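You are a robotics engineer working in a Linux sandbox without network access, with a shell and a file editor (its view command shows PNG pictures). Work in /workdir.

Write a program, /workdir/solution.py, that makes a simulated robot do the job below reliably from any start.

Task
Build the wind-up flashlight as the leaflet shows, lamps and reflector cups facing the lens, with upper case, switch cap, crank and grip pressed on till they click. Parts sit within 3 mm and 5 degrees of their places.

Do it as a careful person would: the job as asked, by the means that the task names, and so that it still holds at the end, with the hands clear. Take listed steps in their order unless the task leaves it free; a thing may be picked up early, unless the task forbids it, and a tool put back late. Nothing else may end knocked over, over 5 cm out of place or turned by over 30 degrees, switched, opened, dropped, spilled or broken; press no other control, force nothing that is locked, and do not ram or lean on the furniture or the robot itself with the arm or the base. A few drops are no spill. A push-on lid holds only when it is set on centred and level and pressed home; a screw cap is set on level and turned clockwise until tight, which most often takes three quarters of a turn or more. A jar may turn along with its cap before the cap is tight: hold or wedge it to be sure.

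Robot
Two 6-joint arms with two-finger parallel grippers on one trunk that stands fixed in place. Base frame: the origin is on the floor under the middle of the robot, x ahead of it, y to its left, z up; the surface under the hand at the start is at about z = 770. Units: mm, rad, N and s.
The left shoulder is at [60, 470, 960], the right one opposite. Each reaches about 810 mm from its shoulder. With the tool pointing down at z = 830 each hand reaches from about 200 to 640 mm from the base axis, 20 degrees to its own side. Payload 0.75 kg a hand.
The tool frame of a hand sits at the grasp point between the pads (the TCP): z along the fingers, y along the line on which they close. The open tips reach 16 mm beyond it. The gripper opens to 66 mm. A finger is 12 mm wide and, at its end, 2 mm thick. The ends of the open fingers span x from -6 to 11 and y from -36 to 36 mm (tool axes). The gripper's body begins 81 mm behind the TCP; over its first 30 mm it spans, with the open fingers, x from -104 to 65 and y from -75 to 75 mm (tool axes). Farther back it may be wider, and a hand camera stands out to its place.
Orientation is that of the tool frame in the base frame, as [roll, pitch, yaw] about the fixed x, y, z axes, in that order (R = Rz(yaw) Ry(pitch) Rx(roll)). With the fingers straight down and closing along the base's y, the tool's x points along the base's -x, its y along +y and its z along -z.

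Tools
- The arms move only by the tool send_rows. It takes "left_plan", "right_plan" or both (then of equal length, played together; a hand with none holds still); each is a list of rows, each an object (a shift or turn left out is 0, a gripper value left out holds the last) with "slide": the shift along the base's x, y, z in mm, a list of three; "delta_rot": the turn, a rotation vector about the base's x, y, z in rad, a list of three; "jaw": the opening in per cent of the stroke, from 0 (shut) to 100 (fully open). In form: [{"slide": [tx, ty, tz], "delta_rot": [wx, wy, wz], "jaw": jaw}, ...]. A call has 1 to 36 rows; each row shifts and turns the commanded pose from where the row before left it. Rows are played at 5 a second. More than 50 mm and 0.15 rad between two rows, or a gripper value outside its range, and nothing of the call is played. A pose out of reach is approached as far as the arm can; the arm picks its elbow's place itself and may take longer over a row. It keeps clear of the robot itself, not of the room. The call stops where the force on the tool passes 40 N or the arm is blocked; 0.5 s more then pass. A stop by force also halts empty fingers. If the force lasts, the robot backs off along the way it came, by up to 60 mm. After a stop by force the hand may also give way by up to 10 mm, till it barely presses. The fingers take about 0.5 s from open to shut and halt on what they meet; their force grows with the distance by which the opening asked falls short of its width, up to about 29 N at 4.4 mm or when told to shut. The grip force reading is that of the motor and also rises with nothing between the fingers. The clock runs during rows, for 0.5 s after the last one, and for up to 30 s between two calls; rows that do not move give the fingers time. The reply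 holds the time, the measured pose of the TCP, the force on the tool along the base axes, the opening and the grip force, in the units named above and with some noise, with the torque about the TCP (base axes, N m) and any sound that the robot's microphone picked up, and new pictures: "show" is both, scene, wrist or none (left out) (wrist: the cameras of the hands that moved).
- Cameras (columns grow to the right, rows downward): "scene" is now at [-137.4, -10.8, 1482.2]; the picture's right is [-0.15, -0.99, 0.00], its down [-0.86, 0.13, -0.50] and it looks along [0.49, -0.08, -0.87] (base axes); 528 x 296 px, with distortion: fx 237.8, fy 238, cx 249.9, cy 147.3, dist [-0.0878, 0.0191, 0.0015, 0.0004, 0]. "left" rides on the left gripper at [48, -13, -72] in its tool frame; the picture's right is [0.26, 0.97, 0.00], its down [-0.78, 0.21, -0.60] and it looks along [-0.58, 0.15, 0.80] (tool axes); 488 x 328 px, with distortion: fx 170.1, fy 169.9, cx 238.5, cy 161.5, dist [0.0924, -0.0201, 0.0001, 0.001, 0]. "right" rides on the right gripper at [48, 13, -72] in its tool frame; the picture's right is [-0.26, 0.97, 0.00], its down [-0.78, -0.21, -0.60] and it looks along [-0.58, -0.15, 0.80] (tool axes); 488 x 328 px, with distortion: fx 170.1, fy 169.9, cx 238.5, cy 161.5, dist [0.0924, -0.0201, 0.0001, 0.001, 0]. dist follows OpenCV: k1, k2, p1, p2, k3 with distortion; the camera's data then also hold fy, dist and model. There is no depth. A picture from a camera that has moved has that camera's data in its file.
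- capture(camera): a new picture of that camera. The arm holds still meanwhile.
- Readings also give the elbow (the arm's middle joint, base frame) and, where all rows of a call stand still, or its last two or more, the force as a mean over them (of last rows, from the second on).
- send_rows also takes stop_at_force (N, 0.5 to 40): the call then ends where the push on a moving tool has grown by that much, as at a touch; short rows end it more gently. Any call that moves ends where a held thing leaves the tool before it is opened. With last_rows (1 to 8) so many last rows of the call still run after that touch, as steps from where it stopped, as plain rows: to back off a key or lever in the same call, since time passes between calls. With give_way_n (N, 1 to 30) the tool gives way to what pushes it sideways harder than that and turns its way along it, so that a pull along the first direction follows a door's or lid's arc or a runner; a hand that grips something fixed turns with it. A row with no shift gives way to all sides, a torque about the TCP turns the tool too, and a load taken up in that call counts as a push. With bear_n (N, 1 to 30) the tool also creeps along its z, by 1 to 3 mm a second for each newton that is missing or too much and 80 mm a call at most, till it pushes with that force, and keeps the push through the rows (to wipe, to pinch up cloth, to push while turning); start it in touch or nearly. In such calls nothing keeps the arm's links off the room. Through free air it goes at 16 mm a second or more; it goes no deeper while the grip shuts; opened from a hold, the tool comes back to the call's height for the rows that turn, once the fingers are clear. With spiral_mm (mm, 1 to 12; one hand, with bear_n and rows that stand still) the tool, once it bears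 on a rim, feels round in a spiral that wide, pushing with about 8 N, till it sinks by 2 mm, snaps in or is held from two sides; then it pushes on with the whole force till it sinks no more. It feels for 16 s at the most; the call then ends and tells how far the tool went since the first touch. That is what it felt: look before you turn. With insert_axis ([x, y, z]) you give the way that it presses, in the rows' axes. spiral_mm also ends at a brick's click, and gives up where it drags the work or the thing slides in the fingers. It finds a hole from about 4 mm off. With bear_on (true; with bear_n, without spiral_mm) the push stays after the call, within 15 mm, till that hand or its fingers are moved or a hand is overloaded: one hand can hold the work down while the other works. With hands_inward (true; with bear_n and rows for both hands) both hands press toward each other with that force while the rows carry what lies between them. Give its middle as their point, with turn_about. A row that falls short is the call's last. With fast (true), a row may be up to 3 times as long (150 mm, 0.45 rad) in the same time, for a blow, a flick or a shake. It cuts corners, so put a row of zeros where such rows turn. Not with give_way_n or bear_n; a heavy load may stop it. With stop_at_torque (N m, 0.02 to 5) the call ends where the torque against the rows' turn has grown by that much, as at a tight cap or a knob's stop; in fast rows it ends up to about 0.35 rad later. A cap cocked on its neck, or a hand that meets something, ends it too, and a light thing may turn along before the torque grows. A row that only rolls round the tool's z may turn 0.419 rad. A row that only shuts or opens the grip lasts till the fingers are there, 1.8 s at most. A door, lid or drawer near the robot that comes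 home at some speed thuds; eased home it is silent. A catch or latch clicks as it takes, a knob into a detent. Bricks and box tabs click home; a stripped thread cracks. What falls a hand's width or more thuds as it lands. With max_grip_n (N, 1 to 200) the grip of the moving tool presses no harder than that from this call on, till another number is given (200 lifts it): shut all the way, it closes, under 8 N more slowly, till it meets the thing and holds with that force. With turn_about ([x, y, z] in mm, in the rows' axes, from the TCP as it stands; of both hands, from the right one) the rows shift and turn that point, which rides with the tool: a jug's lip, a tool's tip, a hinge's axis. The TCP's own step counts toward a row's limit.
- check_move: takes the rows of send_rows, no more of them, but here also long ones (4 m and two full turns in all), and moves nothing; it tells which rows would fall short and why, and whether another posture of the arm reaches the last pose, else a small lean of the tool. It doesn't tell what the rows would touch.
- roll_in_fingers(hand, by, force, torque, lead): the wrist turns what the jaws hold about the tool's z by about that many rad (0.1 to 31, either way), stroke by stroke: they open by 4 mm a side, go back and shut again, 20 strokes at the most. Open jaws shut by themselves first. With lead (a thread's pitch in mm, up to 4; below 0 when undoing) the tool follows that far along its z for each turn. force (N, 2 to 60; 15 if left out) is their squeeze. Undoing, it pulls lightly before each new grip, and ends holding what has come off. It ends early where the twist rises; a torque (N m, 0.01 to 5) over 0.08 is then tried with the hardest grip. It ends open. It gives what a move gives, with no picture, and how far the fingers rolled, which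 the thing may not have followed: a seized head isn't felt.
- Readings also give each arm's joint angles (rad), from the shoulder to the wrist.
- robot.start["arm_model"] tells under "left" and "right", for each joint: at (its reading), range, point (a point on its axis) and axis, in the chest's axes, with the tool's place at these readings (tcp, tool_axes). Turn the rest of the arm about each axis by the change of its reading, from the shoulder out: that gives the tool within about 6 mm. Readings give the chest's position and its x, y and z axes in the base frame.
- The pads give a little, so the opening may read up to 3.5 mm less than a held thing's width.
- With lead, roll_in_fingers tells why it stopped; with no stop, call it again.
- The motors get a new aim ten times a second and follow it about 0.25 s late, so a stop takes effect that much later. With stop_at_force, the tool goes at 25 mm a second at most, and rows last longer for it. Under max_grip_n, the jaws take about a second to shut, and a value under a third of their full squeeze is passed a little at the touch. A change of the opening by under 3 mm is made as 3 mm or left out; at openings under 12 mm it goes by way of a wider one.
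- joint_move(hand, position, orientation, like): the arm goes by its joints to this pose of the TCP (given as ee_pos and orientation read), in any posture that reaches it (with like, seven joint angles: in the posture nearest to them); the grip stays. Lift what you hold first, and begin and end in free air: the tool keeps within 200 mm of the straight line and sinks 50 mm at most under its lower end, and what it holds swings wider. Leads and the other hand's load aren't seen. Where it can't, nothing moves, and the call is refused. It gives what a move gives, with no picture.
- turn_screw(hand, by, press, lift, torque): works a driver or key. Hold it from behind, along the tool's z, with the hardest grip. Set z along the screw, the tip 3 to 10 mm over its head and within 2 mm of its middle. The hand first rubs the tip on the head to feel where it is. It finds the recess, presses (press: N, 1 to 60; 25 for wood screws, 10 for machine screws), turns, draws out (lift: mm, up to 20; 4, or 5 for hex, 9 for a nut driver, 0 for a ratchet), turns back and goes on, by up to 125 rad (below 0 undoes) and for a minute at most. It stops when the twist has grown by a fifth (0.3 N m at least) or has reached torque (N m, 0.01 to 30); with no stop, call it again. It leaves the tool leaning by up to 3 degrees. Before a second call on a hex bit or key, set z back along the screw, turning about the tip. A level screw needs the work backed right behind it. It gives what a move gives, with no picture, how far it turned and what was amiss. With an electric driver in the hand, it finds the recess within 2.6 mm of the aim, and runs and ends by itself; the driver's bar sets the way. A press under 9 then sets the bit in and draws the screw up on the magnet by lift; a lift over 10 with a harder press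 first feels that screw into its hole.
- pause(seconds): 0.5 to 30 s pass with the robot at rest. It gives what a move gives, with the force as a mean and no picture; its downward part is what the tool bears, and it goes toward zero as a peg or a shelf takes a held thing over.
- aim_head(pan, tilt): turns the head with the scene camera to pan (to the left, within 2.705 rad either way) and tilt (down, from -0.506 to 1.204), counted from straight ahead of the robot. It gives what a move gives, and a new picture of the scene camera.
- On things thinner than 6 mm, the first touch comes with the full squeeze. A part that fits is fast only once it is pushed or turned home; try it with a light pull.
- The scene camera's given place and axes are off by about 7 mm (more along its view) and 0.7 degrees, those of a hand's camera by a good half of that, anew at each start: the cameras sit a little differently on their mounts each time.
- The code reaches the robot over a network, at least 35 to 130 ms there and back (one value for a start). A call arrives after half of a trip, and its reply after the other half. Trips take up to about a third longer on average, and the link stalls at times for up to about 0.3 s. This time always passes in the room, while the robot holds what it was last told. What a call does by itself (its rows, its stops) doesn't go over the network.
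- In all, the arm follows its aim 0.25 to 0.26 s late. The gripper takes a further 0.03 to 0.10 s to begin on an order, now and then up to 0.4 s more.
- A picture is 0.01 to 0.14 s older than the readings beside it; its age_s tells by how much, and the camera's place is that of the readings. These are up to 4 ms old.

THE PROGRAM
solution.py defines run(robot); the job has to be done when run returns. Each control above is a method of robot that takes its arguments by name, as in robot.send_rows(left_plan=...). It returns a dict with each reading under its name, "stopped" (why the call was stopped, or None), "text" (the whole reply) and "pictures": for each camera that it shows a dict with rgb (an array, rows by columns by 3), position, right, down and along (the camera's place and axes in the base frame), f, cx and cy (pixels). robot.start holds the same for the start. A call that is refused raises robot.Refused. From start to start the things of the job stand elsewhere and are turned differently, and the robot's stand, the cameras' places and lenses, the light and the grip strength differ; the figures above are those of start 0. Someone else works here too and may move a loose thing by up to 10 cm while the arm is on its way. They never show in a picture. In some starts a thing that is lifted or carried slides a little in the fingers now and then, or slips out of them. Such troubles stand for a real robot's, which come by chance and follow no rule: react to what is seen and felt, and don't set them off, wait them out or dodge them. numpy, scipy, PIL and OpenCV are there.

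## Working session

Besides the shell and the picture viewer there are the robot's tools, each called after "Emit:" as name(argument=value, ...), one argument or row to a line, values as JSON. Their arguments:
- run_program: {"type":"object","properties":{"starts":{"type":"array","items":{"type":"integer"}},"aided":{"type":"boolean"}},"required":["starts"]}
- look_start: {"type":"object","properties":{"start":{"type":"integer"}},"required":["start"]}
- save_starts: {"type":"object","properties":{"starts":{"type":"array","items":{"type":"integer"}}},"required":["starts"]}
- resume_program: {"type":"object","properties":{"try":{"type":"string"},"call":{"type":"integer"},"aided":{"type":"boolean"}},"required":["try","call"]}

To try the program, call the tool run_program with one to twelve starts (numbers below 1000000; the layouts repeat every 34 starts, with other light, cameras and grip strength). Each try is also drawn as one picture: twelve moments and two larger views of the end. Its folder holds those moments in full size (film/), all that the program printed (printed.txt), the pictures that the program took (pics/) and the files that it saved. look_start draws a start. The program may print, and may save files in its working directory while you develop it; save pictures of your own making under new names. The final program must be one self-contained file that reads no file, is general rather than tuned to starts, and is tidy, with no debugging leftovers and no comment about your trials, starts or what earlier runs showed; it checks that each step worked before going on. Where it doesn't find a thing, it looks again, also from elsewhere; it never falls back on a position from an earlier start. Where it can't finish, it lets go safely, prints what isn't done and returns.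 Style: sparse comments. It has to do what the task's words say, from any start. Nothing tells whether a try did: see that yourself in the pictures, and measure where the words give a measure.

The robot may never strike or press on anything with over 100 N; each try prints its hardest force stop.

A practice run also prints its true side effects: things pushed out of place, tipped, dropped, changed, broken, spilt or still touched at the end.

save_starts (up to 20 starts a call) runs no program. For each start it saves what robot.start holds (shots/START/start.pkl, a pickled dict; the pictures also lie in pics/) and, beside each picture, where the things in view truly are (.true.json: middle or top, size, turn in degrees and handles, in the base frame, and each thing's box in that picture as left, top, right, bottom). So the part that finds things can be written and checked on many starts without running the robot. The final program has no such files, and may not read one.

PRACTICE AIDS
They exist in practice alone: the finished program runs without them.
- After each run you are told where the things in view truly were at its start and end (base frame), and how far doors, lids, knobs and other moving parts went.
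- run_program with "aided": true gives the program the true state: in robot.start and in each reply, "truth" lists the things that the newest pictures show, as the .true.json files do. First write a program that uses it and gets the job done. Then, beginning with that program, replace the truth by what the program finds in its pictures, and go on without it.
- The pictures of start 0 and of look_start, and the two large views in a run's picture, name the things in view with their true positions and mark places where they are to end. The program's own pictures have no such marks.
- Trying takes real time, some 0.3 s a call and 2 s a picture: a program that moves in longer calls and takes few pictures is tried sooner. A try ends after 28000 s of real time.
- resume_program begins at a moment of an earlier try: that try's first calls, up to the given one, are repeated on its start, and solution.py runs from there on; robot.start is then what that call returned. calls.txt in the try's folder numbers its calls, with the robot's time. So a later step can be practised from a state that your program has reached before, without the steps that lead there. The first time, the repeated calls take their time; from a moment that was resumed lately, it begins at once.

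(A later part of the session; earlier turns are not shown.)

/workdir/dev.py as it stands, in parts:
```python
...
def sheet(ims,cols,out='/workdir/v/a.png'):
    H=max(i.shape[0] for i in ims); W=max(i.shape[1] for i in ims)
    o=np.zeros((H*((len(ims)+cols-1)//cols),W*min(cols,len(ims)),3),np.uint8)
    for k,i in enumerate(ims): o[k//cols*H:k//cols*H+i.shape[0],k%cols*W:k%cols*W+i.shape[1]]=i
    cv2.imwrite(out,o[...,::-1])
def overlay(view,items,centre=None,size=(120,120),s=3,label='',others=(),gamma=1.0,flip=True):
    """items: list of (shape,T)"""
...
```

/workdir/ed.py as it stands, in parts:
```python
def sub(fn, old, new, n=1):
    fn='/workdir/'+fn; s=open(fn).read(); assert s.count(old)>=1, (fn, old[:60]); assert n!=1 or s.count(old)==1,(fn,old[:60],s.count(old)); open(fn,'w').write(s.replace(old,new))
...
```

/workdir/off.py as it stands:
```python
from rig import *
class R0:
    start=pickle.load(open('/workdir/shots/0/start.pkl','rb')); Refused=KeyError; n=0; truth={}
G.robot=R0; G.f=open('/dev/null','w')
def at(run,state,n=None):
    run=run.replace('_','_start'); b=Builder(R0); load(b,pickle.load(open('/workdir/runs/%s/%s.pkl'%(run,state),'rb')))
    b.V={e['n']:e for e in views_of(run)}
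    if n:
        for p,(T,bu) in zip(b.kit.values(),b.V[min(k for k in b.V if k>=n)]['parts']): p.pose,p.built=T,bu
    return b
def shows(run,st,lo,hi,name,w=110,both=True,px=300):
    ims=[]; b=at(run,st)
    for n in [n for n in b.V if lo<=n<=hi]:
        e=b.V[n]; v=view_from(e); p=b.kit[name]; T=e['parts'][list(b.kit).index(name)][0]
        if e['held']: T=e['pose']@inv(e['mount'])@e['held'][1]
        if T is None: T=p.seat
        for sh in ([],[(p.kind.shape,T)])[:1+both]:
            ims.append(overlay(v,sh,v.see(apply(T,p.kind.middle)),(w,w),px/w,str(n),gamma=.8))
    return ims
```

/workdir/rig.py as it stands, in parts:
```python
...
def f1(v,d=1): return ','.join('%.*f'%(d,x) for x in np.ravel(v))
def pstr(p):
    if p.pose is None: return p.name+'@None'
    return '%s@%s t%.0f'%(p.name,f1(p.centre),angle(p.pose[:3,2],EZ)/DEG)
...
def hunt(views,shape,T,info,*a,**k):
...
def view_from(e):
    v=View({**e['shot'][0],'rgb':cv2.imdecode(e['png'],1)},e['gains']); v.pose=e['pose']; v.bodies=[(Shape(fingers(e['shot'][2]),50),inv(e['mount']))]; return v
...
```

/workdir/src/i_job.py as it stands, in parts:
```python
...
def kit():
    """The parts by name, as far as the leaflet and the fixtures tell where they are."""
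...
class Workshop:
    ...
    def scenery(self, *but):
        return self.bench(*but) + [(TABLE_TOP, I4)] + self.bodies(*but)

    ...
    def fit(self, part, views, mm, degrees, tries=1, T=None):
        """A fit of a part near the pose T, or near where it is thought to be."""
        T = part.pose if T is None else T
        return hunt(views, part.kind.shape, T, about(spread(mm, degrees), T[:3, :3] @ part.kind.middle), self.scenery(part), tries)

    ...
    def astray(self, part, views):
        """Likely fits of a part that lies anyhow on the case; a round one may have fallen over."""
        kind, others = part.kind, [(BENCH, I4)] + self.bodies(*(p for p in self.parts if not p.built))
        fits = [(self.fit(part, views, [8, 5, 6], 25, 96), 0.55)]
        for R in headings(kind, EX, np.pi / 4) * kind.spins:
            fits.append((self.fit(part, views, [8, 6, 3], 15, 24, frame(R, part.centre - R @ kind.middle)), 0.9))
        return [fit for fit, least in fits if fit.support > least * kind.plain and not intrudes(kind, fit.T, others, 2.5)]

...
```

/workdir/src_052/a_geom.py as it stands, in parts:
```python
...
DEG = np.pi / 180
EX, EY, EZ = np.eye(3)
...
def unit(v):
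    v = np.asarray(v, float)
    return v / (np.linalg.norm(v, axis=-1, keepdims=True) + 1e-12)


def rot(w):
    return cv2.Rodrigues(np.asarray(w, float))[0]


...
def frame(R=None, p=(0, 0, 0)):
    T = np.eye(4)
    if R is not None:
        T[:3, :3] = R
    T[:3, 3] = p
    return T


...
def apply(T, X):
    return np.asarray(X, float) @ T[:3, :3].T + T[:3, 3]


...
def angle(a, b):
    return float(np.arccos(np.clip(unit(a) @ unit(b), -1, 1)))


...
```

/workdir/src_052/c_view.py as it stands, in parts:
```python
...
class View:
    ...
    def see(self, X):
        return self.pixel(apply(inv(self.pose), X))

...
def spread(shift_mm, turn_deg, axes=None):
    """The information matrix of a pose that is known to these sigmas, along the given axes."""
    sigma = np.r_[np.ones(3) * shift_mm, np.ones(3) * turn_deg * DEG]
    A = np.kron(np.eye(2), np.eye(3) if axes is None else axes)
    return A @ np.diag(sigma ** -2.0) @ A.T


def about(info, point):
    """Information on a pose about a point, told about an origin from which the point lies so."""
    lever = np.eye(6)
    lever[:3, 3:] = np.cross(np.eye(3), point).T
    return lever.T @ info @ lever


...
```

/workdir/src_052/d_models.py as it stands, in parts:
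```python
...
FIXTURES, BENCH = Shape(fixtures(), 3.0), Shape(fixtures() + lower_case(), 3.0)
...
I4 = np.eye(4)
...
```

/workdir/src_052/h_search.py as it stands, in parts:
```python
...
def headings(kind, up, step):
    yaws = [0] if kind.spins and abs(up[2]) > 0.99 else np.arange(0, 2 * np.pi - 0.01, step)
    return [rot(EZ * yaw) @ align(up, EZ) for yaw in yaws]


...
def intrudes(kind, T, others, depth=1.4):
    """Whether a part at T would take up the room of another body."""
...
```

```bash
cd /workdir; grep -v '^ *[0-9]*  *\. ' runs/057_start304/log.txt | cut -c1-190 | sed -n '30,130p'; cat src/d_models.py | sed -n '1,186p' | grep -n -i -A8 "CELL\b\|class Kind" | head -120
```

```text
  23    ~ place_view score 0.34 0.0,0.0,-0.4,0.0,0.0,-0.0
  23    ~ place_view score 0.38 -0.1,0.3,0.2,0.0,0.0,0.0
  23    ~ place_view score 0.44 -0.4,0.3,-0.1,-0.0,0.0,0.0
  23    ~ place_view score 0.32 0.1,0.3,0.2,0.0,-0.0,0.0
  23    ~ place_view score 0.50 0.2,0.1,0.2,-0.0,-0.0,0.0
  23    ~ place_view score 0.45 -0.0,-0.0,-0.0,-0.0,0.0,0.0
  23    ~ place_view score 0.44 0.5,-0.6,0.8,-0.1,-0.1,-0.1
  23 > calibrate right
  43  > find_fingers .
  43     ~ find_fingers score 0.36 -3.1,4.4,2.6,-0.0,-0.1,0.1
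  43     ~ find_fingers score 0.34 -4.4,-5.7,4.4,0.6,0.1,-1.3
  43     ~ find_fingers score 0.34 -2.9,-5.3,1.3,0.7,0.1,-1.3
  43     ~ find_fingers score 0.41 -3.5,-4.2,4.3,0.3,-0.0,-1.0
  43     ~ find_fingers score 0.48 -5.0,-1.9,8.2,0.1,-0.3,-0.2
  43     ~ find_fingers score 0.51 -4.1,-1.6,7.6,0.1,-0.2,-0.2
  43     ~ find_fingers score 0.52 -3.0,-1.3,6.0,0.2,-0.2,-0.1
  43     ~ find_fingers score 0.53 -1.6,-0.9,3.3,0.2,-0.2,-0.1
  43     ~ find_fingers score 0.53 -0.3,-0.5,0.7,0.2,-0.2,-0.1
  43     ~ find_fingers score 0.53 1.1,-0.1,-1.9,0.1,-0.2,-0.1
  43     ~ find_fingers score 0.53 2.4,0.2,-4.5,0.1,-0.2,-0.1
  43     ~ find_fingers score 0.51 3.6,0.6,-6.2,0.2,-0.2,-0.1
  43     ~ find_fingers score 0.46 4.5,0.9,-6.9,0.1,-0.0,-0.0
  43     ~ find_fingers score 0.37 3.8,2.5,-4.6,-0.0,-0.1,0.5
  43     ~ find_fingers score 0.34 4.2,3.5,-4.6,-0.1,-0.2,0.6
  43    ~ place_view score 0.46 0.8,3.4,-0.3,1.5,-1.7,-0.1
  43    ~ place_view score 0.40 0.8,-0.2,-0.1,0.5,-0.1,-0.1
  43    ~ place_view score 0.42 -0.4,-0.2,-0.4,0.0,-0.1,-0.0
  43    ~ place_view score 0.51 1.2,0.9,-0.3,0.0,-0.1,-0.1
  43    ~ place_view score 0.40 1.6,2.1,-0.3,0.0,-0.2,-0.0
  43    ~ place_view score 0.37 -0.1,1.1,0.4,0.1,0.0,-0.0
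  43    ~ place_view score 0.39 0.1,-0.0,-0.2,-0.0,-0.0,-0.0
  43    ~ place_view score 0.38 0.1,0.1,-0.2,0.0,-0.0,-0.0
  43    ~ place_view score 0.32 -0.2,0.2,1.3,-0.0,0.1,-0.0
  43    ~ place_view score 0.34 -0.0,0.1,1.5,0.0,0.2,-0.0
  43    ~ place_view score 0.46 0.0,-0.2,-0.2,-0.0,-0.0,0.1
  43    ~ place_view score 0.40 0.1,-0.2,-0.0,0.0,0.0,-0.0
  43    ~ place_view score 0.44 -0.2,-0.5,-0.5,-0.0,-0.1,0.0
  43    ~ place_view score 0.49 0.3,0.3,-0.2,0.0,-0.0,-0.0
  43    ~ place_view score 0.40 0.6,0.1,-0.3,-0.0,-0.1,-0.0
  43    ~ place_view score 0.34 0.0,0.7,0.2,0.1,0.0,-0.0
  43    ~ place_view score 0.41 0.0,0.1,-0.1,-0.0,-0.0,-0.0
  43    ~ place_view score 0.37 0.1,0.1,-0.2,0.0,-0.0,-0.0
  43    ~ place_view score 0.33 -0.1,0.2,1.0,0.0,0.1,-0.0
  43 > take_stock .
  43    ~ take_stock lamp board sup 0.30/0.15 n353 d -0.0,0.2,0.4,0.1,-0.6,0.2 at 135.1,0.2,15.9 t0.6 
  43    ~ take_stock lens sup 0.50/0.33 n194 d 0.2,-0.1,0.4,-0.3,-0.6,0.1 at 195.2,-0.1,15.9 t0.7 
  43    ~ locate upper case sup 0.52/0.18 n951 at 34.3,-116.1,13.5 t0 
  43    ~ find upper case sup 0.52/0.18 n951 at 34.3,-116.1,13.5 t0 
  43    ~ locate drive gear sup 0.39/0.15 n165 at -120.8,-99.1,12.8 t0 
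  43    ~ find drive gear sup 0.39/0.15 n165 at -120.8,-99.1,12.8 t0 
  43    ~ locate middle gear sup 0.28/0.15 n200 at 78.6,59.9,3.3 t19 
  43    ~ find middle gear sup 0.28/0.15 n200 at 78.6,59.9,3.3 t19 
  43    ~ locate switch cap sup 0.20/0.15 n109 at 306.5,-106.1,-4.4 t0 
  43    ~ locate switch cap sup 0.09/0.15 n124 at 117.6,43.2,7.7 t98 
  43    ~ locate switch cap sup 0.07/0.15 n109 at 303.2,-50.0,-2.0 t90 
  43    ~ locate switch cap sup 0.05/0.15 n102 at 49.7,-84.2,7.0 t90 
  43    ~ find switch cap sup 0.20/0.15 n109 at 306.5,-106.1,-4.4 t0 
  43    ~ locate small gear sup 0.45/0.26 n315 at -180.9,-25.8,9.2 t0 
  43    ~ find small gear sup 0.45/0.26 n315 at -180.9,-25.8,9.2 t0 
  43    ~ locate crank sup 0.48/0.24 n449 at 253.7,55.6,4.1 t89 
  43    ~ find crank sup 0.48/0.24 n449 at 253.7,55.6,4.1 t89 
  43    ~ locate grip sup 0.33/0.18 n108 at 299.1,-51.5,-0.9 t84 
  43    ~ find grip sup 0.33/0.18 n108 at 299.1,-51.5,-0.9 t84 
  43    ~ locate reflector sup 0.32/0.32 n527 at 117.6,65.6,11.8 t15 
  43    ~ locate reflector sup 0.29/0.32 n509 at 370.6,88.4,6.7 t0 
  43    ~ locate reflector sup 0.27/0.32 n696 at 323.5,93.3,6.5 t0 
  43    ~ locate reflector sup 0.19/0.32 n532 at -43.1,51.8,15.0 t16 
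  43    ~ find reflector sup 0.32/0.32 n527 at 117.6,65.6,11.8 t15 
  43 < take_stock - 
        dynamo@-52.0,0.0,15.5 t0   was -232.0,-114.0,12.0
        first cell@34.1,15.2,14.0 t0   was -159.0,-167.0,10.0
        second cell@34.1,-15.2,14.0 t0   was -253.0,37.0,10.0
        small gear@-180.9,-25.8,9.2 t0   was -181.0,-26.0,9.0
        middle gear@78.6,59.9,3.3 t19   was 79.0,60.0,3.0
        drive gear@-120.8,-99.1,12.8 t0   was -121.0,-99.0,13.0
        lamp board@135.1,0.0,15.5 t0   was 135.0,0.0,15.0
        reflector@117.6,65.6,11.8 t15   was 118.0,65.0,12.0
        lens@195.0,0.0,15.5 t0   was 195.0,0.0,15.0
        upper case@34.3,-116.1,13.5 t0   was 34.0,-116.0,13.0
        switch cap@306.5,-106.1,-4.4 t0   was 306.0,-107.0,-5.0
        crank@253.7,55.6,4.1 t89   was 254.0,55.0,3.0
        grip@299.1,-51.5,-0.9 t84   was 299.0,-51.0,-2.0
  43 SAVED s3 43
  43 ==== BUILD small gear robot time 524 real 143 cpu 51 MB 338
  43 > seek small gear@-180.9,-25.8,9.2 t0
  43  > inspect small gear@-180.9,-25.8,9.2 t0 -180.9,-25.8,9.2
  43   > close_views -180.9,-25.8,9.2
  46      ~ place_view score 0.49 0.0,0.0,0.6,0.1,-0.0,-0.0
  48      ~ place_view score 0.44 0.5,0.6,0.3,0.1,-0.0,0.0
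  51      ~ place_view score 0.53 0.5,0.7,1.0,0.0,-0.1,0.0
  51     ~ locate small gear sup 0.38/0.26 n339 at -181.3,-25.7,9.7 t0 
  51     ~ inspect small gear sup 0.38/0.26 n336 d -0.4,0.0,0.7,-0.1,-0.2,0.0 at -181.3,-25.7,9.8 t0.1  TRUE -181.0,-26.0,9.0 t0 y164.0
  51  < inspect True small gear@-181.3,-25.7,9.7 t0 TRUE -181.0,-26.0,9.0 t0 y164.0
  51 < seek True small gear@-181.3,-25.7,9.7 t0 TRUE -181.0,-26.0,9.0 t0 y164.0
  51 > review small gear@-181.3,-25.7,9.7 t0
  51  > close_views -30.0,0.0,20.0
  53     ~ place_view score 0.30 -0.4,-0.3,-0.7,-0.1,0.1,0.0
  53     ~ place_view score 0.30 -0.5,-0.3,-0.7,-0.1,0.1,-0.0
  55     ~ place_view score 0.32 -0.4,-0.5,-0.5,-0.1,0.1,-0.0
  55     ~ place_view score 0.33 -0.6,-0.6,-0.1,-0.0,-0.0,-0.0
  57     ~ place_view score 0.24 0.2,0.1,0.7,0.1,-0.1,-0.0
90:class Kind:
91-    """A sort of part, with its origin under its middle as built and x toward the lens.
92-
93-    entry: how far above its seat it begins to engage; give: how far its seat yields to a push;
94-    aside: how far toward the lens it keeps on the way down, to pass its neighbour; nose: where it fits most tightly;
95-    ups: what points up when it rests on a flat top; flips: axes of half turns that make no difference;
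96-    wrong: the axis of a half turn that looks much the same but is wrong; plain: the support of a sure fit."""
97-
98-    def __init__(self, colour, pieces, holds, entry, ups, spins=False, flips=(), wrong=None, clicks=False,
--
146:CELL = peg(GREEN, [rod(7.5, (0, 21), GREEN)], 15, 21, [(15, 0, ABOVE), (17.5, 0.4, ABOVE), (20, 1.2, ABOVE)], 5.1, flips=[EY])
147-BOARD = plate(GREEN, 1.5, [box((1.5, 1.7), (y - 3.3, y + 3.3), (12.2, 18.8), YELLOW) for y in LAMPS], flips=[EX], wrong=EZ)
148-LENS = plate(GLASS, 1.5, [], flips=[EX, EY, EZ], aside=3)
149-REFLECTOR = plate(MIRROR, 6, [rod(r, (s * 6, s * 6.05), HOLE, (y, 15.5), axes=SIDEWAYS)
150-                             for y in LAMPS for s, r in ((-1, 2.9), (1, 7))], flips=[EX], wrong=EZ, aside=3)
151-LOWER_CASE = Kind(ORANGE, lower_case(), [hold((0, 0, 13), 56)], 0, [EZ])
152-UPPER_CASE = Kind(BLACK, [box((-75, 75), (-28, 28), (16.2, 19.2), BLACK), box((-75, -72), (-28, 28), (0, 18.2), BLACK),
153-                          rod(6.25, (19.2, 19.25), HOLE, (18, 0)), rod(2, (19.2, 25.5), STEEL, (52, 0))]
154-                  + [box((-75, 75), (s * 28, s * 25), (0, 18.2), BLACK) for s in (-1, 1)],
--
173:         ('first cell', CELL, 'lower case', shift(34.1, 15.2, FLOOR)),
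174:         ('second cell', CELL, 'lower case', shift(34.1, -15.2, FLOOR)),
175-         ('small gear', gear(WHITE, 15.8, 5.8, 18), 'lower case', shift(-32, 0, 17.1)),
176-         ('middle gear', gear(YELLOW, 17.8, 5.8, 14), 'lower case', shift(-8, 0, 21.8)),
177-         ('drive gear', gear(RED, 19.6, 4.5, 25.5), 'lower case', shift(18.1, 0, 26.3)),
178-         ('lamp board', BOARD, 'lower case', shift(50.3, 0, FLOOR)),
179-         ('reflector', REFLECTOR, 'lower case', shift(60.8, 0, FLOOR)),
180-         ('lens', LENS, 'lower case', shift(71.25, 0, FLOOR)),
181-         ('upper case', UPPER_CASE, 'lower case', shift(0, 0, 20)),
182-         ('switch cap', CAP, 'upper case', shift(52, 0, 19.3)),
--
185:EASIEST_TO_TELL = ['upper case', 'drive gear', 'middle gear', 'first cell', 'second cell', 'switch cap', 'small gear',
186-                   'lamp board', 'crank', 'grip', 'dynamo', 'lens', 'reflector']
```

```bash
cd /workdir; grep -v '^ *[0-9]*  *\. ' runs/057_start304/log.txt | grep -v place_view | cut -c1-190 | sed -n '/> review/,$p' | head -90; sed -n 86,186p src/d_models.py
```

```text
  51 > review small gear@-181.3,-25.7,9.7 t0
  51  > close_views -30.0,0.0,20.0
  57  > level_case
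  57     ~ level_case lower case sup 0.26/0.15 n2106 d -0.7,-0.1,0.0,0.0,0.0,-0.1 at -0.7,-0.1,16.6 t0.1 
  57  > track dynamo@-52.0,0.0,15.5 t0 .
  57     ~ refit_host lower case sup 0.26/0.15 n2125 d -0.6,-0.1,0.0,0.0,0.0,-0.0 at -0.6,-0.1,16.6 t0.0 
  57     ~ track dynamo sup 0.21/0.21 n260 d -0.0,0.1,-0.2,-0.3,0.1,0.0 at -52.7,-0.0,15.4 t0.4 
  57     ~ track dynamo sup 0.22/0.21 n255 d -0.2,0.3,-0.3,-2.2,-0.4,0.0 at -52.9,0.2,15.2 t2.2 
  57  < track True dynamo@-52.7,-0.0,15.4 t0 TRUE -53.0,-1.0,16.0 t0 y29.0 mis 0.1,-0.2,0.4
  57  > close_views 50.0,0.0,20.0
  63  > level_case
  63     ~ level_case lower case sup 0.29/0.15 n1512 d -0.4,-0.2,-0.3,1.0,0.1,-0.1 at -0.4,-0.2,16.3 t1.0 
  63  > track first cell@33.4,15.0,14.0 t0 .
  63     ~ refit_host lower case sup 0.27/0.15 n1636 d 0.2,-0.1,-0.0,0.0,0.0,-0.1 at -0.5,-0.2,16.5 t0.1 
  63     ~ track first cell sup 0.03/0.15 n111 d -0.0,-0.0,-0.1,0.1,-0.0,-0.0 at 33.6,14.9,13.9 t0.1 
  63     ~ track first cell sup 0.07/0.15 n111 d 0.0,-2.1,-1.1,4.1,0.4,-0.0 at 33.7,12.8,12.9 t4.1 
  63  < track False first cell@33.7,14.9,14.0 t0 TRUE 36.0,12.0,15.0 t68 y37.0 mis 0.0,0.0,0.0
  63  > track second cell@33.6,-15.5,13.9 t0 .
  63     ~ refit_host lower case sup 0.27/0.15 n1639 d 0.0,-0.0,-0.0,0.0,0.0,-0.0 at -0.4,-0.2,16.5 t0.0 
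  63     ~ track first cell sup 0.15/0.15 n104 d -0.2,0.2,-0.2,-0.3,-0.3,0.0 at 33.4,-15.3,13.7 t0.4 
  63     ~ track first cell sup 0.17/0.15 n102 d -0.5,0.4,-0.6,-0.7,0.1,0.0 at 33.1,-15.1,13.4 t0.6 
  63  < track True second cell@33.4,-15.3,13.7 t0 TRUE 33.0,-16.0,14.0 t0 y-34.0 mis 0.3,-0.2,0.4
  63  SAVED s1 63
  63  ==== BUILD first cell robot time 616 real 212 cpu 59 MB 338
  63  > seek first cell@33.7,14.9,14.0 t0
  63   > close_views 33.7,14.9,14.0
  69   > track first cell@33.7,14.9,14.0 t0 .
  69      ~ refit_host lower case sup 0.28/0.15 n1892 d -0.0,-0.2,-0.1,0.1,0.1,0.0 at -0.5,-0.3,16.4 t0.1 
  69      ~ track first cell sup 0.04/0.15 n107 d 0.0,-0.0,-0.1,0.0,0.0,-0.0 at 33.7,14.9,13.9 t0.1  TRUE 36.0,12.0,15.0 t68 y37.0
  69      ~ track first cell sup 0.05/0.15 n94 d 0.0,-1.2,-0.8,1.8,-0.0,-0.0 at 33.7,13.7,13.2 t1.9  TRUE 36.0,12.0,15.0 t68 y37.0
  69    > astray first cell@33.7,14.9,14.0 t0 .
  69       ~ astray first cell sup 0.07/0.15 n121 d 3.4,-0.7,-0.0,6.0,0.9,0.5 at 37.1,14.2,14.0 t6.1  TRUE 36.0,12.0,15.0 t68 y37.0
  69       ~ astray first cell sup 0.07/0.15 n160 d 2.5,-0.6,-0.5,-0.3,5.4,-9.0 at 36.1,14.3,13.5 t84.7  TRUE 36.0,12.0,15.0 t68 y37.0
  69       ~ astray first cell sup 0.06/0.15 n159 d 8.4,-0.6,0.3,0.8,-1.0,2.8 at 42.0,14.3,14.2 t91.3  TRUE 36.0,12.0,15.0 t68 y37.0
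  69       ~ astray first cell sup 0.06/0.15 n171 d -1.1,-0.9,0.1,2.0,0.0,0.6 at 32.6,14.0,14.1 t92.0  TRUE 36.0,12.0,15.0 t68 y37.0
  69       ~ astray first cell sup 0.04/0.15 n151 d -5.1,-7.3,-0.5,-0.2,-0.5,0.0 at 28.6,7.6,13.5 t89.5  TRUE 36.0,12.0,15.0 t68 y37.0
  69       ~ astray first cell sup 0.07/0.15 n160 d 2.3,-1.1,-0.3,0.0,1.3,-4.3 at 35.9,13.8,13.7 t91.3  TRUE 36.0,12.0,15.0 t68 y37.0
  69       ~ astray first cell sup 0.07/0.15 n159 d 8.5,-0.5,0.3,0.9,-0.7,2.4 at 42.1,14.4,14.2 t88.8  TRUE 36.0,12.0,15.0 t68 y37.0
  69       ~ astray first cell sup 0.07/0.15 n172 d -0.9,-0.8,0.0,2.2,-0.0,0.4 at 32.8,14.1,14.0 t87.8  TRUE 36.0,12.0,15.0 t68 y37.0
  69       ~ astray first cell sup 0.09/0.15 n160 d 2.6,-0.8,-0.5,-2.3,-2.7,5.8 at 36.3,14.1,13.5 t93.5  TRUE 36.0,12.0,15.0 t68 y37.0
  69   < track False first cell@33.7,14.9,14.0 t0 TRUE 36.0,12.0,15.0 t68 y37.0 mis 0.1,0.1,0.0
  69   > close_views 33.7,14.9,14.0 . 112.00
  74   > track first cell@33.7,14.9,14.0 t0 . 0.45
  74      ~ refit_host lower case sup 0.29/0.15 n3072 d 0.1,0.1,-0.1,0.1,0.2,0.0 at -0.4,-0.3,16.4 t0.2 
  74      ~ track first cell sup 0.05/0.15 n175 d -0.1,-0.1,-0.1,0.1,-0.1,-0.0 at 33.5,14.8,13.8 t0.2  TRUE 36.0,12.0,15.0 t68 y37.0
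  74      ~ track first cell sup 0.06/0.15 n171 d -0.6,-0.8,-0.1,1.3,-1.2,0.0 at 33.1,14.1,13.9 t1.8  TRUE 36.0,12.0,15.0 t68 y37.0
  74    > astray first cell@33.7,14.9,14.0 t0 .
  74       ~ astray first cell sup 0.08/0.15 n205 d 2.5,-1.3,0.5,3.0,4.9,0.0 at 36.2,13.6,14.4 t5.8  TRUE 36.0,12.0,15.0 t68 y37.0
  74       ~ astray first cell sup 0.07/0.15 n299 d 2.3,-1.3,-0.3,0.1,7.4,-4.8 at 35.9,13.6,13.7 t82.6  TRUE 36.0,12.0,15.0 t68 y37.0
  74       ~ astray first cell sup 0.04/0.15 n190 d -3.3,-28.4,0.2,4.8,-9.7,-0.7 at 30.3,-13.5,14.1 t100.3  TRUE 36.0,12.0,15.0 t68 y37.0
  74       ~ astray first cell sup 0.06/0.15 n291 d -1.1,-1.0,0.2,2.0,0.1,0.0 at 32.6,13.9,14.2 t92.0  TRUE 36.0,12.0,15.0 t68 y37.0
  74       ~ astray first cell sup 0.12/0.15 n281 d 3.1,-1.4,-0.2,-7.8,-7.6,5.8 at 36.7,13.5,13.7 t79.2  TRUE 36.0,12.0,15.0 t68 y37.0
  74       ~ astray first cell sup 0.07/0.15 n285 d 2.3,-1.5,-0.2,0.1,3.3,-6.2 at 35.9,13.4,13.8 t93.3  TRUE 36.0,12.0,15.0 t68 y37.0
  74       ~ astray first cell sup 0.04/0.15 n287 d 7.0,-9.5,-0.1,2.7,-1.9,-2.3 at 40.7,5.4,13.8 t86.8  TRUE 36.0,12.0,15.0 t68 y37.0
  74       ~ astray first cell sup 0.05/0.15 n292 d -1.0,-7.1,0.5,2.5,0.0,1.4 at 32.6,7.8,14.5 t87.5  TRUE 36.0,12.0,15.0 t68 y37.0
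  74       ~ astray first cell sup 0.12/0.15 n288 d 3.0,-1.4,-0.0,-8.7,-8.8,6.0 at 36.7,13.5,13.9 t102.3  TRUE 36.0,12.0,15.0 t68 y37.0
  74   < track False first cell@33.7,14.9,14.0 t0 TRUE 36.0,12.0,15.0 t68 y37.0 mis 0.1,0.2,0.2
  74   > inspect first cell@33.7,14.9,14.0 t0 33.7,14.9,14.0
  74    > close_views 33.7,14.9,14.0
  81      ~ locate first cell sup 0.06/0.15 n110 at 36.1,17.7,7.5 t90 
  81      ~ inspect first cell sup 0.05/0.15 n108 d 0.0,-0.1,-0.0,0.1,0.0,-0.0 at 33.7,14.8,13.9 t0.1  TRUE 36.0,12.0,15.0 t68 y37.0
  81   < inspect False first cell@33.7,14.9,14.0 t0 TRUE 36.0,12.0,15.0 t68 y37.0 mis 0.1,0.2,0.2
  81     ~ locate first cell sup 0.04/0.15 n76 at 89.0,-90.0,10.5 t0 
  81     ~ locate first cell sup 0.02/0.15 n132 at -15.6,-74.9,7.5 t90 
  81     ~ locate first cell sup 0.05/0.15 n133 at 199.3,56.4,3.0 t93 
  81     ~ find first cell none 
  81   > survey
 119   > take_stock .
 119      ~ take_stock upper case sup 0.44/0.18 n870 d 0.3,0.1,-0.5,-0.7,-0.1,-0.0 at 34.7,-116.0,13.0 t0.3 
 119      ~ take_stock drive gear sup 0.23/0.15 n334 d -0.3,0.1,0.1,0.2,0.9,0.0 at -121.0,-99.0,12.9 t0.7 
 119      ~ take_stock middle gear sup 0.27/0.15 n199 d 0.6,0.3,-0.2,-0.7,0.2,-0.1 at 79.2,60.2,3.0 t20.1 
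 119      ~ take_stock switch cap sup 0.35/0.15 n137 d -0.2,-0.1,0.6,-0.2,-0.3,-0.0 at 306.3,-106.2,-3.9 t0.4 
 119      ~ take_stock small gear sup 0.34/0.26 n337 d 0.3,-0.2,-0.3,0.3,0.1,0.0 at -181.0,-25.9,9.4 t0.2 
 119      ~ take_stock lamp board sup 0.29/0.15 n333 d 0.4,0.3,0.9,-0.6,0.3,-0.8 at 135.5,0.3,16.4 t0.6 
 119      ~ take_stock crank sup 0.43/0.24 n351 d 0.2,0.2,-0.5,0.0,0.5,-0.1 at 253.9,55.8,3.5 t88.8 
 119      ~ take_stock grip sup 0.34/0.18 n156 d 0.2,-0.1,-0.3,-0.1,-0.0,-0.4 at 299.3,-51.6,-1.1 t84.0 
 119      ~ take_stock lens sup 0.52/0.33 n259 d -0.1,0.1,0.3,0.2,-0.1,-0.1 at 194.9,0.1,15.8 t0.2 
 119      ~ take_stock reflector sup 0.33/0.32 n623 d -0.8,0.1,0.0,0.0,1.0,-0.1 at 116.8,65.7,11.8 t15.0 
 119      ~ locate first cell sup 0.03/0.15 n73 at -85.2,43.9,7.6 t89 
 119      ~ locate first cell sup 0.06/0.15 n109 at 287.5,34.9,0.1 t98 
 119      ~ locate first cell sup 0.05/0.15 n70 at -283.7,-122.4,7.0 t95 
 119      ~ locate first cell sup 0.06/0.15 n92 at 300.9,-47.5,-1.5 t90 
 119      ~ find first cell none 
 119   < take_stock - 
        dynamo@-52.4,-0.0,15.3 t0   was -232.0,-114.0,12.0
        first cell@None   was -159.0,-167.0,10.0
        second cell@33.4,-15.3,13.5 t0   was -253.0,37.0,10.0
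        small gear@-181.3,-25.7,9.7 t0   was -181.0,-26.0,9.0
        middle gear@78.6,59.9,3.3 t19   was 79.0,60.0,3.0
        drive gear@-120.8,-99.1,12.8 t0   was -121.0,-99.0,13.0
            poses.append((frame(R, at - R @ (PAD - EZ * depth)), width, cost))
    return poses


class Kind:
    """A sort of part, with its origin under its middle as built and x toward the lens.

    entry: how far above its seat it begins to engage; give: how far its seat yields to a push;
    aside: how far toward the lens it keeps on the way down, to pass its neighbour; nose: where it fits most tightly;
    ups: what points up when it rests on a flat top; flips: axes of half turns that make no difference;
    wrong: the axis of a half turn that looks much the same but is wrong; plain: the support of a sure fit."""

    def __init__(self, colour, pieces, holds, entry, ups, spins=False, flips=(), wrong=None, clicks=False,
                 give=0.0, aside=0.0, nose=0.0):
        self.colour, self.entry, self.spins, self.wrong, self.clicks, self.give = colour, entry, spins, wrong, clicks, give
        self.shape, self.ups, self.aside, self.nose = Shape(pieces, 1.5), unit(ups), aside * EX, nose * EX
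        self.plain = {MIRROR: 0.32, STEEL: 0.21, GREY: 0.24, WHITE: 0.26, GLASS: 0.33, BLACK: 0.18}.get(colour, 0.15)
        low, high = self.shape.points.min(0), self.shape.points.max(0)
        self.middle, self.size = (low + high) / 2, high - low
        self.radius = np.linalg.norm(self.shape.points - self.middle, axis=1).max()
        self.top = EZ * (100 - self.shape.cast(np.array([0, 2.0, 100]), -EZ[None])[0][0])
        flips = [I4] + [self.half_turn(axis) for axis in flips]
        self.turns = np.array([F @ turn(EZ * a) for F in flips for a in np.arange(0, 360, 10 if spins else 360) * DEG])
        holds = [h for h in sum(holds, []) if self.shape.distance(apply(h[0], finger_points(h[1] + 3))).min() > 1.2]
        self.grasps, self.widths, self.costs = (np.array([h[k] for h in holds]) for k in range(3))

    def half_turn(self, axis):
        return shift(*self.middle) @ turn(axis * np.pi) @ shift(*-self.middle)


def gear(colour, radius, hub, height):
    pieces = [rod(radius, (0, 3.3), colour, bore=1.6), rod(hub, (3.3, height), colour, bore=1.6 * (colour != RED))]
    holds = [hold((0, 0, z), 2 * hub, cost) for z, cost in ((min(height - 4.5, 13), 0), (height - 2, 0.7))]
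    holds.append(hold((0, 0, 1.6), 2 * radius, 3, pitch=(-180, 175)))
    return Kind(colour, pieces, holds, 7.5, [EZ, -EZ, (3.3 - height, 0, hub - radius)], spins=True, aside=2.5)


def plate(colour, half, pieces, **more):
    holds = [hold((0, 0, z), 48, cost, pitch=(-90, 90)) for z, cost in ((25, 0.6), (28, 1.0))]
    holds += [hold((0, y, z), 2 * half, cost + abs(y) / 30, EX, (-67.5, 67.5))
              for y in (-14, 0, 14) for z, cost in ((24, 0), (28, 0.5))]
    holds += [hold((0, 0, 15.5), 31, 1.0, EZ, ANY)] + [hold((0, 0, 15.5), 48, 1.2, pitch=(a, a + 60)) for a in (-120, 60)]
    for a in np.array([37.5, 45, 60, 90]) if half < 3 else []:
        holds += [hold((s * (4.85 * np.cos(a * DEG) - 0.9), 0, 24), 48, 1.5, pitch=(s * a, s * a), depth=0) for s in (-1, 1)]
    pieces = [box((-half, half), (-24, 24), (0, 31), colour)] + pieces
    return Kind(colour, pieces, holds, 16.5, [EZ, EX, -EX, EY], **more)


def peg(colour, pieces, width, length, heights, entry, **more):
    holds = [hold((0, 0, z), width, cost, pitch=pitch) for z, cost, pitch in heights]
    holds.append(hold((0, 0, length / 2), length, 1.5, EZ, (0, 0)))
    return Kind(colour, pieces, holds, entry, [EZ, EX, -EZ], spins=True, **more)


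PAD = np.array([0.45, 0, 16])
LAMPS, SIDEWAYS = (-15, 0, 15), np.c_[EY, EZ, EX]
ABOVE, BELOW, ANY = (-90, 90), (90, 270), (-180, 175)
DYNAMO = Kind(STEEL, [rod(12, (0, 13), STEEL), rod(4.3, (13, 24), BRASS)],
              [hold((0, 0, 10), 24, 0, pitch=ANY), hold((0, 0, 12), 24, 0.6),
               hold((0, 0, 18.5), 8.6, 0.5), hold((0, 0, 21), 8.6, 1)], 5.1, [EZ, EX], spins=True)
CELL = peg(GREEN, [rod(7.5, (0, 21), GREEN)], 15, 21, [(15, 0, ABOVE), (17.5, 0.4, ABOVE), (20, 1.2, ABOVE)], 5.1, flips=[EY])
BOARD = plate(GREEN, 1.5, [box((1.5, 1.7), (y - 3.3, y + 3.3), (12.2, 18.8), YELLOW) for y in LAMPS], flips=[EX], wrong=EZ)
LENS = plate(GLASS, 1.5, [], flips=[EX, EY, EZ], aside=3)
REFLECTOR = plate(MIRROR, 6, [rod(r, (s * 6, s * 6.05), HOLE, (y, 15.5), axes=SIDEWAYS)
                             for y in LAMPS for s, r in ((-1, 2.9), (1, 7))], flips=[EX], wrong=EZ, aside=3)
LOWER_CASE = Kind(ORANGE, lower_case(), [hold((0, 0, 13), 56)], 0, [EZ])
UPPER_CASE = Kind(BLACK, [box((-75, 75), (-28, 28), (16.2, 19.2), BLACK), box((-75, -72), (-28, 28), (0, 18.2), BLACK),
                          rod(6.25, (19.2, 19.25), HOLE, (18, 0)), rod(2, (19.2, 25.5), STEEL, (52, 0))]
                  + [box((-75, 75), (s * 28, s * 25), (0, 18.2), BLACK) for s in (-1, 1)],
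                  [hold((x, 0, 11), 56, ((x - 25) / 30) ** 2) for x in (-30, -10, 10, 25, 40)], 16, [EZ, -EZ],
                  wrong=EZ, clicks=True, nose=50)
UPPER_BULK = Shape([box((-75, 75), (-28, 28), (0, 19.2), VOID)], 1000)
CAP = peg(CYAN, [rod(7, (0, 9), CYAN), rod(2.8, (-0.05, 0), HOLE)], 14, 9,
          [(5.5, 0, ABOVE), (7.5, 0.4, ABOVE), (9, 1.5, ABOVE), (3.5, 0, BELOW), (1.5, 0.4, BELOW)], 6.2, wrong=EX, clicks=True)
GRIP = peg(BLACK, [rod(7.3, (0, 15.7), BLACK), rod(5.8, (15.7, 18), BLACK)], 14.6, 18,
           [(9.5, 0, ANY), (12, 0.3, ABOVE), (14.5, 1.5, ABOVE), (4, 1.5, BELOW)], 8.6, wrong=EX, clicks=True, give=3.0)
CRANK = Kind(GREY, [rod(8.8, (0, 14.4), GREY, bore=4.9), rod(8.8, (12.4, 14.4), GREY),
                    box((-57.6, -6), (-4.3, 4.3), (7.8, 13.4), GREY), rod(2, (13.4, 22), STEEL, (-52.5, 0))],
             [hold((0, 0, 9), 17.6, abs(a) / 60, rot(EZ * a * DEG) @ EY, ANY) for a in (-35, -18, 0, 18, 35)]
             + [hold((-52.5, 0.4 * s, 18.6), 4, 2, EX, sorted((45 * s, 53 * s)), 0) for s in (-1, 1)]
             + [hold((0, 0, 1), 17.6, 2, EX, BELOW), hold((-20, 0, 10.6), 5.6, 0.3, EZ, ANY)],
             9, [(0.16, 0, 1), (0.078, 1, 0), (0.078, -1, 0), (-0.127, 0, -1)], clicks=True)
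CRANK.costs += 1.5 * (CRANK.grasps[:, 0, 0] < -0.5)  # with its arm toward the camera, its pitch hardly shows

# The leaflet's steps: each part, and its place on the part that bears it. The crank's weight tips the drive gear
# on its pin, so its arm is set over the switch cap, which keeps that tilt under 5 degrees.
STEPS = [('dynamo', DYNAMO, 'lower case', shift(-52, 0, FLOOR)),
         ('first cell', CELL, 'lower case', shift(34.1, 15.2, FLOOR)),
         ('second cell', CELL, 'lower case', shift(34.1, -15.2, FLOOR)),
         ('small gear', gear(WHITE, 15.8, 5.8, 18), 'lower case', shift(-32, 0, 17.1)),
         ('middle gear', gear(YELLOW, 17.8, 5.8, 14), 'lower case', shift(-8, 0, 21.8)),
         ('drive gear', gear(RED, 19.6, 4.5, 25.5), 'lower case', shift(18.1, 0, 26.3)),
         ('lamp board', BOARD, 'lower case', shift(50.3, 0, FLOOR)),
         ('reflector', REFLECTOR, 'lower case', shift(60.8, 0, FLOOR)),
         ('lens', LENS, 'lower case', shift(71.25, 0, FLOOR)),
         ('upper case', UPPER_CASE, 'lower case', shift(0, 0, 20)),
         ('switch cap', CAP, 'upper case', shift(52, 0, 19.3)),
         ('crank', CRANK, 'drive gear', shift(0, 0, 17) @ turn(EZ * np.pi)),
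         ('grip', GRIP, 'crank', shift(-52.5, 0, 13.7))]
EASIEST_TO_TELL = ['upper case', 'drive gear', 'middle gear', 'first cell', 'second cell', 'switch cap', 'small gear',
                   'lamp board', 'crank', 'grip', 'dynamo', 'lens', 'reflector']
```

```bash
cd /workdir; cat > t84.py <<'E'
from off import *
b=at('057_304','s1',74)
print(sorted(b.V)[-60:][:5],[n for n in b.V if 60<n<82])
ns=[n for n in b.V if 63<n<=74]
V=[view_from(b.V[n]) for n in ns]
p=b.kit['first cell']; kind=p.kind
print(pstr(p))
others=b.scenery(p)
best=[]
t=time.time()
for tilt in 40,55,68,80,90:
  for yaw in range(0,360,30):
    R=rot(EZ*yaw*DEG)@rot(EY*tilt*DEG)
    T=frame(R,np.array([36,13,14.5])-R@kind.middle)
    f=hunt(V,kind.shape,T,about(spread([2,2,2],10),R@kind.middle),others,4)
    best.append((f.support,f.count,tilt,yaw,f))
print(time.time()-t)
best.sort(key=lambda x:-x[0])
for s,c,tilt,yaw,f in best[:12]:
    z=f.T[:3,2]*np.sign(f.T[2,2])
    print('%.3f %d'%(s,c),tilt,yaw,f1(apply(f.T,kind.middle)),'tilt %.0f head %.0f'%(angle(z,EZ)/DEG,np.arctan2(z[1],z[0])/DEG), 'intr',intrudes(kind,f.T,[(BENCH,I4)],2.5))
f=best[0][-1]
ims=[]
for v,n in zip(V,ns):
    for sh in [],[(kind.shape,f.T)]:
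        ims.append(overlay(v,sh,v.see(apply(f.T,kind.middle)),(80,80),3.5,str(n),gamma=.8))
sheet(ims,4,'v/a.png')
E
python3 t84.py
```

```text
[235, 237, 240, 242, 245] [61, 63, 65, 67, 69, 71, 74, 76, 79, 81]
first cell@33.7,14.9,14.0 t0
5.741135358810425
0.121 300 80 330 36.4,13.3,14.4 tilt 77 head -34 intr False
0.119 298 68 330 36.6,13.2,14.4 tilt 71 head -35 intr False
0.104 294 55 300 36.1,13.8,14.4 tilt 54 head -47 intr False
0.099 308 55 330 36.2,13.5,14.5 tilt 57 head -38 intr False
0.095 292 80 300 36.7,13.5,14.6 tilt 76 head -46 intr False
0.095 274 40 300 36.3,13.6,13.9 tilt 40 head -47 intr False
0.094 279 90 150 36.0,13.6,14.3 tilt 89 head 146 intr False
0.094 290 68 300 36.6,13.3,14.5 tilt 65 head -45 intr False
0.094 307 68 150 36.2,13.5,14.5 tilt 70 head 148 intr False
0.093 304 80 150 35.9,13.6,14.6 tilt 78 head 148 intr False
0.092 293 40 330 36.2,13.5,13.7 tilt 42 head -41 intr False
0.091 278 90 330 36.0,13.7,14.3 tilt 89 head 146 intr False
```

View /workdir/v/a.png

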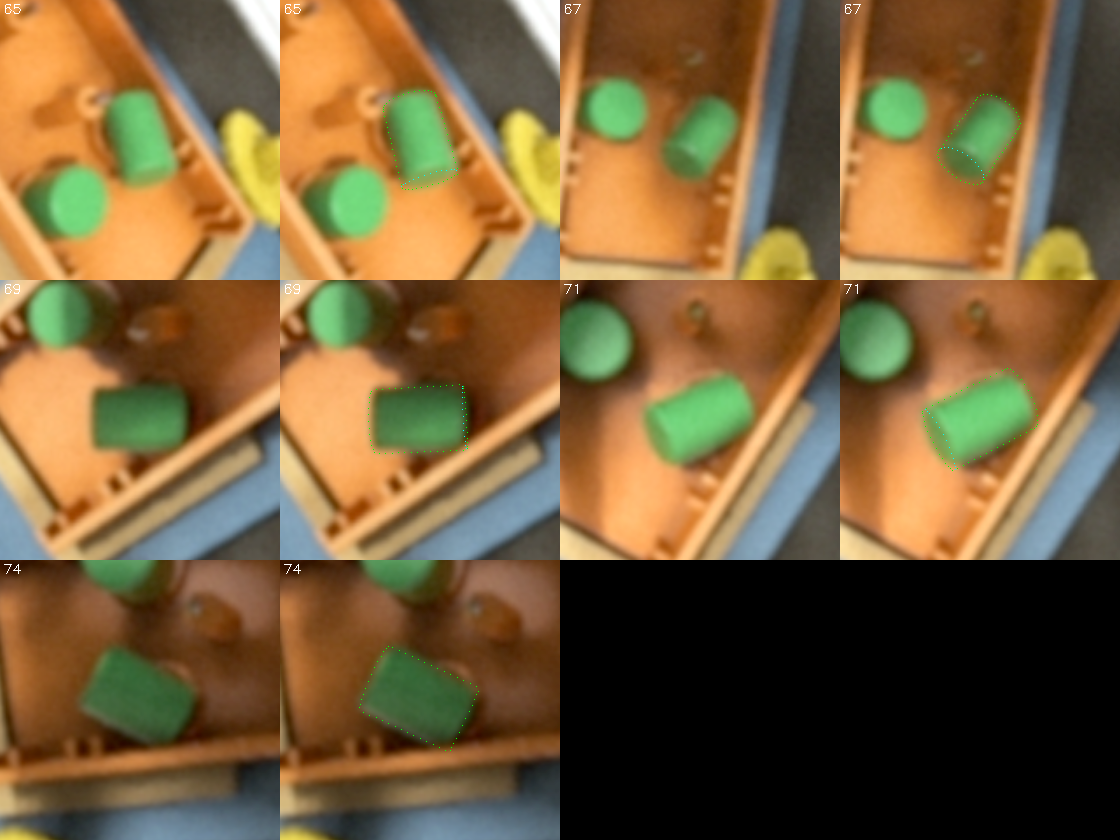

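```bash
cd /workdir; cat > t85.py <<'E'
from off import *
b=at('057_304','s1',74)
p=b.kit['first cell']; kind=p.kind
def toppled(self,part,views):
    kind=part.kind
    def at_(R,c): return frame(R,c-R@kind.middle)
    fits=[self.fit(part,views,[8,6,3],15,24,at_(R,part.centre)) for R in headings(kind,unit(np.array([3,0,1.])),np.pi/4)]
    out=[]
    best=max(fits,key=merit)
    out.append(best.support)
    for _ in range(2):
        best=max(best,self.fit(part,views,1.5,10,16,best.T),key=merit); out.append(best.support)
    return best,out,[round(f.support,3) for f in fits]
for ns in ([59,61,63],[65,67,69],[65,67,69,71,74],[76,79,81]):
    V=[view_from(b.V[n]) for n in ns]
    t=time.time(); f,o,l=toppled(b,p,V); z=f.T[:3,2]*np.sign(f.T[2,2])
    print(ns,np.round(o,3),l,f1(apply(f.T,kind.middle)),'tilt %.0f head %.0f'%(angle(z,EZ)/DEG,np.arctan2(z[1],z[0])/DEG),'%.1fs'%(time.time()-t))
    q=b.kit['second cell']; f,o,l=toppled(b,q,V); print('   seated',np.round(o,3),l,f1(apply(f.T,kind.middle)),angle(f.T[:3,2],EZ)/DEG, b.fit(q,V,1,2,2).support)
E
python3 t85.py
```

```text
[59, 61, 63] [0.11 0.11 0.11] [0.077, 0.061, 0.069, 0.107, 0.071, 0.063, 0.056, 0.075] 36.8,13.0,14.5 tilt 72 head -40 3.4s
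   seated [0.07 0.07 0.07] [0.058, 0.058, 0.066, 0.049, 0.056, 0.058, 0.073, 0.062] 35.6,-15.3,13.6 73.16984079948406 0.15811505988920127
[65, 67, 69] [0.08 0.08 0.08] [0.079, 0.055, 0.058, 0.052, 0.062, 0.062, 0.07, 0.051] 35.8,13.5,14.3 tilt 70 head 178 3.7s
   seated [0.08 0.08 0.08] [0.043, 0.058, 0.074, 0.08, 0.06, 0.069, 0.078, 0.077] 35.7,-15.5,12.1 65.26090385797212 0.2099291394539983
[65, 67, 69, 71, 74] [0.13 0.13 0.13] [0.071, 0.028, 0.055, 0.126, 0.083, 0.052, 0.055, 0.095] 36.8,13.4,14.1 tilt 73 head -39 5.0s
   seated [0.08 0.09 0.09] [0.059, 0.058, 0.06, 0.078, 0.057, 0.062, 0.056, 0.082] 40.3,-20.7,13.8 47.68390916099355 0.2292553808000894
[76, 79, 81] [0.13 0.14 0.14] [0.074, 0.077, 0.051, 0.13, 0.06, 0.053, 0.078, 0.066] 36.5,13.5,14.2 tilt 73 head -36 3.4s
   seated [0.07 0.08 0.08] [0.065, 0.073, 0.075, 0.075, 0.069, 0.068, 0.07, 0.071] 35.8,-16.0,12.6 66.76305461666432 0.1968124549958192
```

```bash
cd /workdir; cat ed.py; cat > e3.py <<'E'
from ed import *
sub('i_job','''        """Likely fits of a part that lies anyhow on the case; a round one may have fallen over."""''','''        """Likely fits of a part that lies anyhow on the case; a tall round one may have fallen over."""''')
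sub('i_job','''        for R in headings(kind, EX, np.pi / 4) * kind.spins:
            fits.append((self.fit(part, views, [8, 6, 3], 15, 24, frame(R, part.centre - R @ kind.middle)), 0.9))
''','''        if kind.spins and kind.size[2] > 0.95 * kind.size[0]:
            for R in headings(kind, unit(3 * EX + EZ), np.pi / 6):
                fit = self.fit(part, views, [8, 6, 3], 15, 16, frame(R, part.centre - R @ kind.middle))
                fits.append((max(fit, self.fit(part, views, 1.5, 10, 8, fit.T), key=merit), 0.68))
''')
E
python3 e3.py; cat > t85.py <<'E'
from off import *
b=at('057_304','s1',74)
p=b.kit['first cell']; kind=p.kind
for ns in ([59,61,63],[65,67,69],[65,67,69,71,74],[76,79,81]):
    V=[view_from(b.V[n]) for n in ns]
    for q in p,b.kit['second cell']:
        t=time.time(); fs=b.astray(q,V)
        print(ns,q.name,'%.1fs'%(time.time()-t),[('%.3f'%f.support,f1(apply(f.T,kind.middle),0),'t%.0f'%(angle(f.T[:3,2],EZ)/DEG)) for f in fs])
E
python3 t85.py
```

```text
def sub(fn, old, new, n=1):
    fn='/workdir/'+fn; s=open(fn).read(); assert s.count(old)>=1, (fn, old[:60]); assert n!=1 or s.count(old)==1,(fn,old[:60],s.count(old)); open(fn,'w').write(s.replace(old,new))
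def between(fn, a, b, new):
    fn='/workdir/'+fn; s=open(fn).read(); i=s.index(a); j=s.index(b,i+1) if b else len(s); open(fn,'w').write(s[:i]+new+s[j:])
[59, 61, 63] first cell 4.0s [('0.093', '32,13,9', 't5')]
[59, 61, 63] second cell 4.4s [('0.173', '33,-15,13', 't1')]
[65, 67, 69] first cell 4.8s []
[65, 67, 69] second cell 4.4s [('0.233', '33,-15,13', 't1')]
[65, 67, 69, 71, 74] first cell 6.0s []
[65, 67, 69, 71, 74] second cell 6.3s [('0.231', '34,-15,13', 't1')]
[76, 79, 81] first cell 4.8s []
[76, 79, 81] second cell 4.3s [('0.205', '33,-15,13', 't1')]Traceback (most recent call last):
  File "/workdir/e3.py", line 2, in <module>
    sub('i_job','''        """Likely fits of a part that lies anyhow on the case; a round one may have fallen over."""''','''        """Likely fits of a part that lies anyhow on the case; a tall round one may have fallen over."""''')
    ~~~^^^^^^^^^^^^^^^^^^^^^^^^^^^^^^^^^^^^^^^^^^^^^^^^^^^^^^^^^^^^^^^^^^^^^^^^^^^^^^^^^^^^^^^^^^^^^^^^^^^^^^^^^^^^^^^^^^^^^^^^^^^^^^^^^^^^^^^^^^^^^^^^^^^^^^^^^^^^^^^^^^^^^^^^^^^^^^^^^^^^^^^^^^^^^^^^^^^^^^^^^^^^^^^^^^^^^^^^^^^^^^^^^^
  File "/workdir/ed.py", line 2, in sub
    fn='/workdir/'+fn; s=open(fn).read(); assert s.count(old)>=1, (fn, old[:60]); assert n!=1 or s.count(old)==1,(fn,old[:60],s.count(old)); open(fn,'w').write(s.replace(old,new))
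                         ~~~~^^^^
FileNotFoundError: [Errno 2] No such file or directory: '/workdir/i_job'
```

```bash
cd /workdir; sed -i "s/'i_job'/'src\/i_job.py'/" e3.py; python3 e3.py && python3 t85.py
```

```text
[59, 61, 63] first cell 5.5s [('0.093', '32,13,9', 't5'), ('0.110', '37,13,15', 't71')]
[59, 61, 63] second cell 6.2s [('0.173', '33,-15,13', 't1')]
[65, 67, 69] first cell 6.0s []
[65, 67, 69] second cell 6.1s [('0.233', '33,-15,13', 't1')]
[65, 67, 69, 71, 74] first cell 8.0s [('0.126', '37,13,14', 't73'), ('0.126', '37,13,14', 't73'), ('0.114', '37,13,14', 't74'), ('0.102', '36,14,14', 't74')]
[65, 67, 69, 71, 74] second cell 8.0s [('0.231', '34,-15,13', 't1')]
[76, 79, 81] first cell 6.4s []
[76, 79, 81] second cell 5.7s [('0.205', '33,-15,13', 't1')]
```

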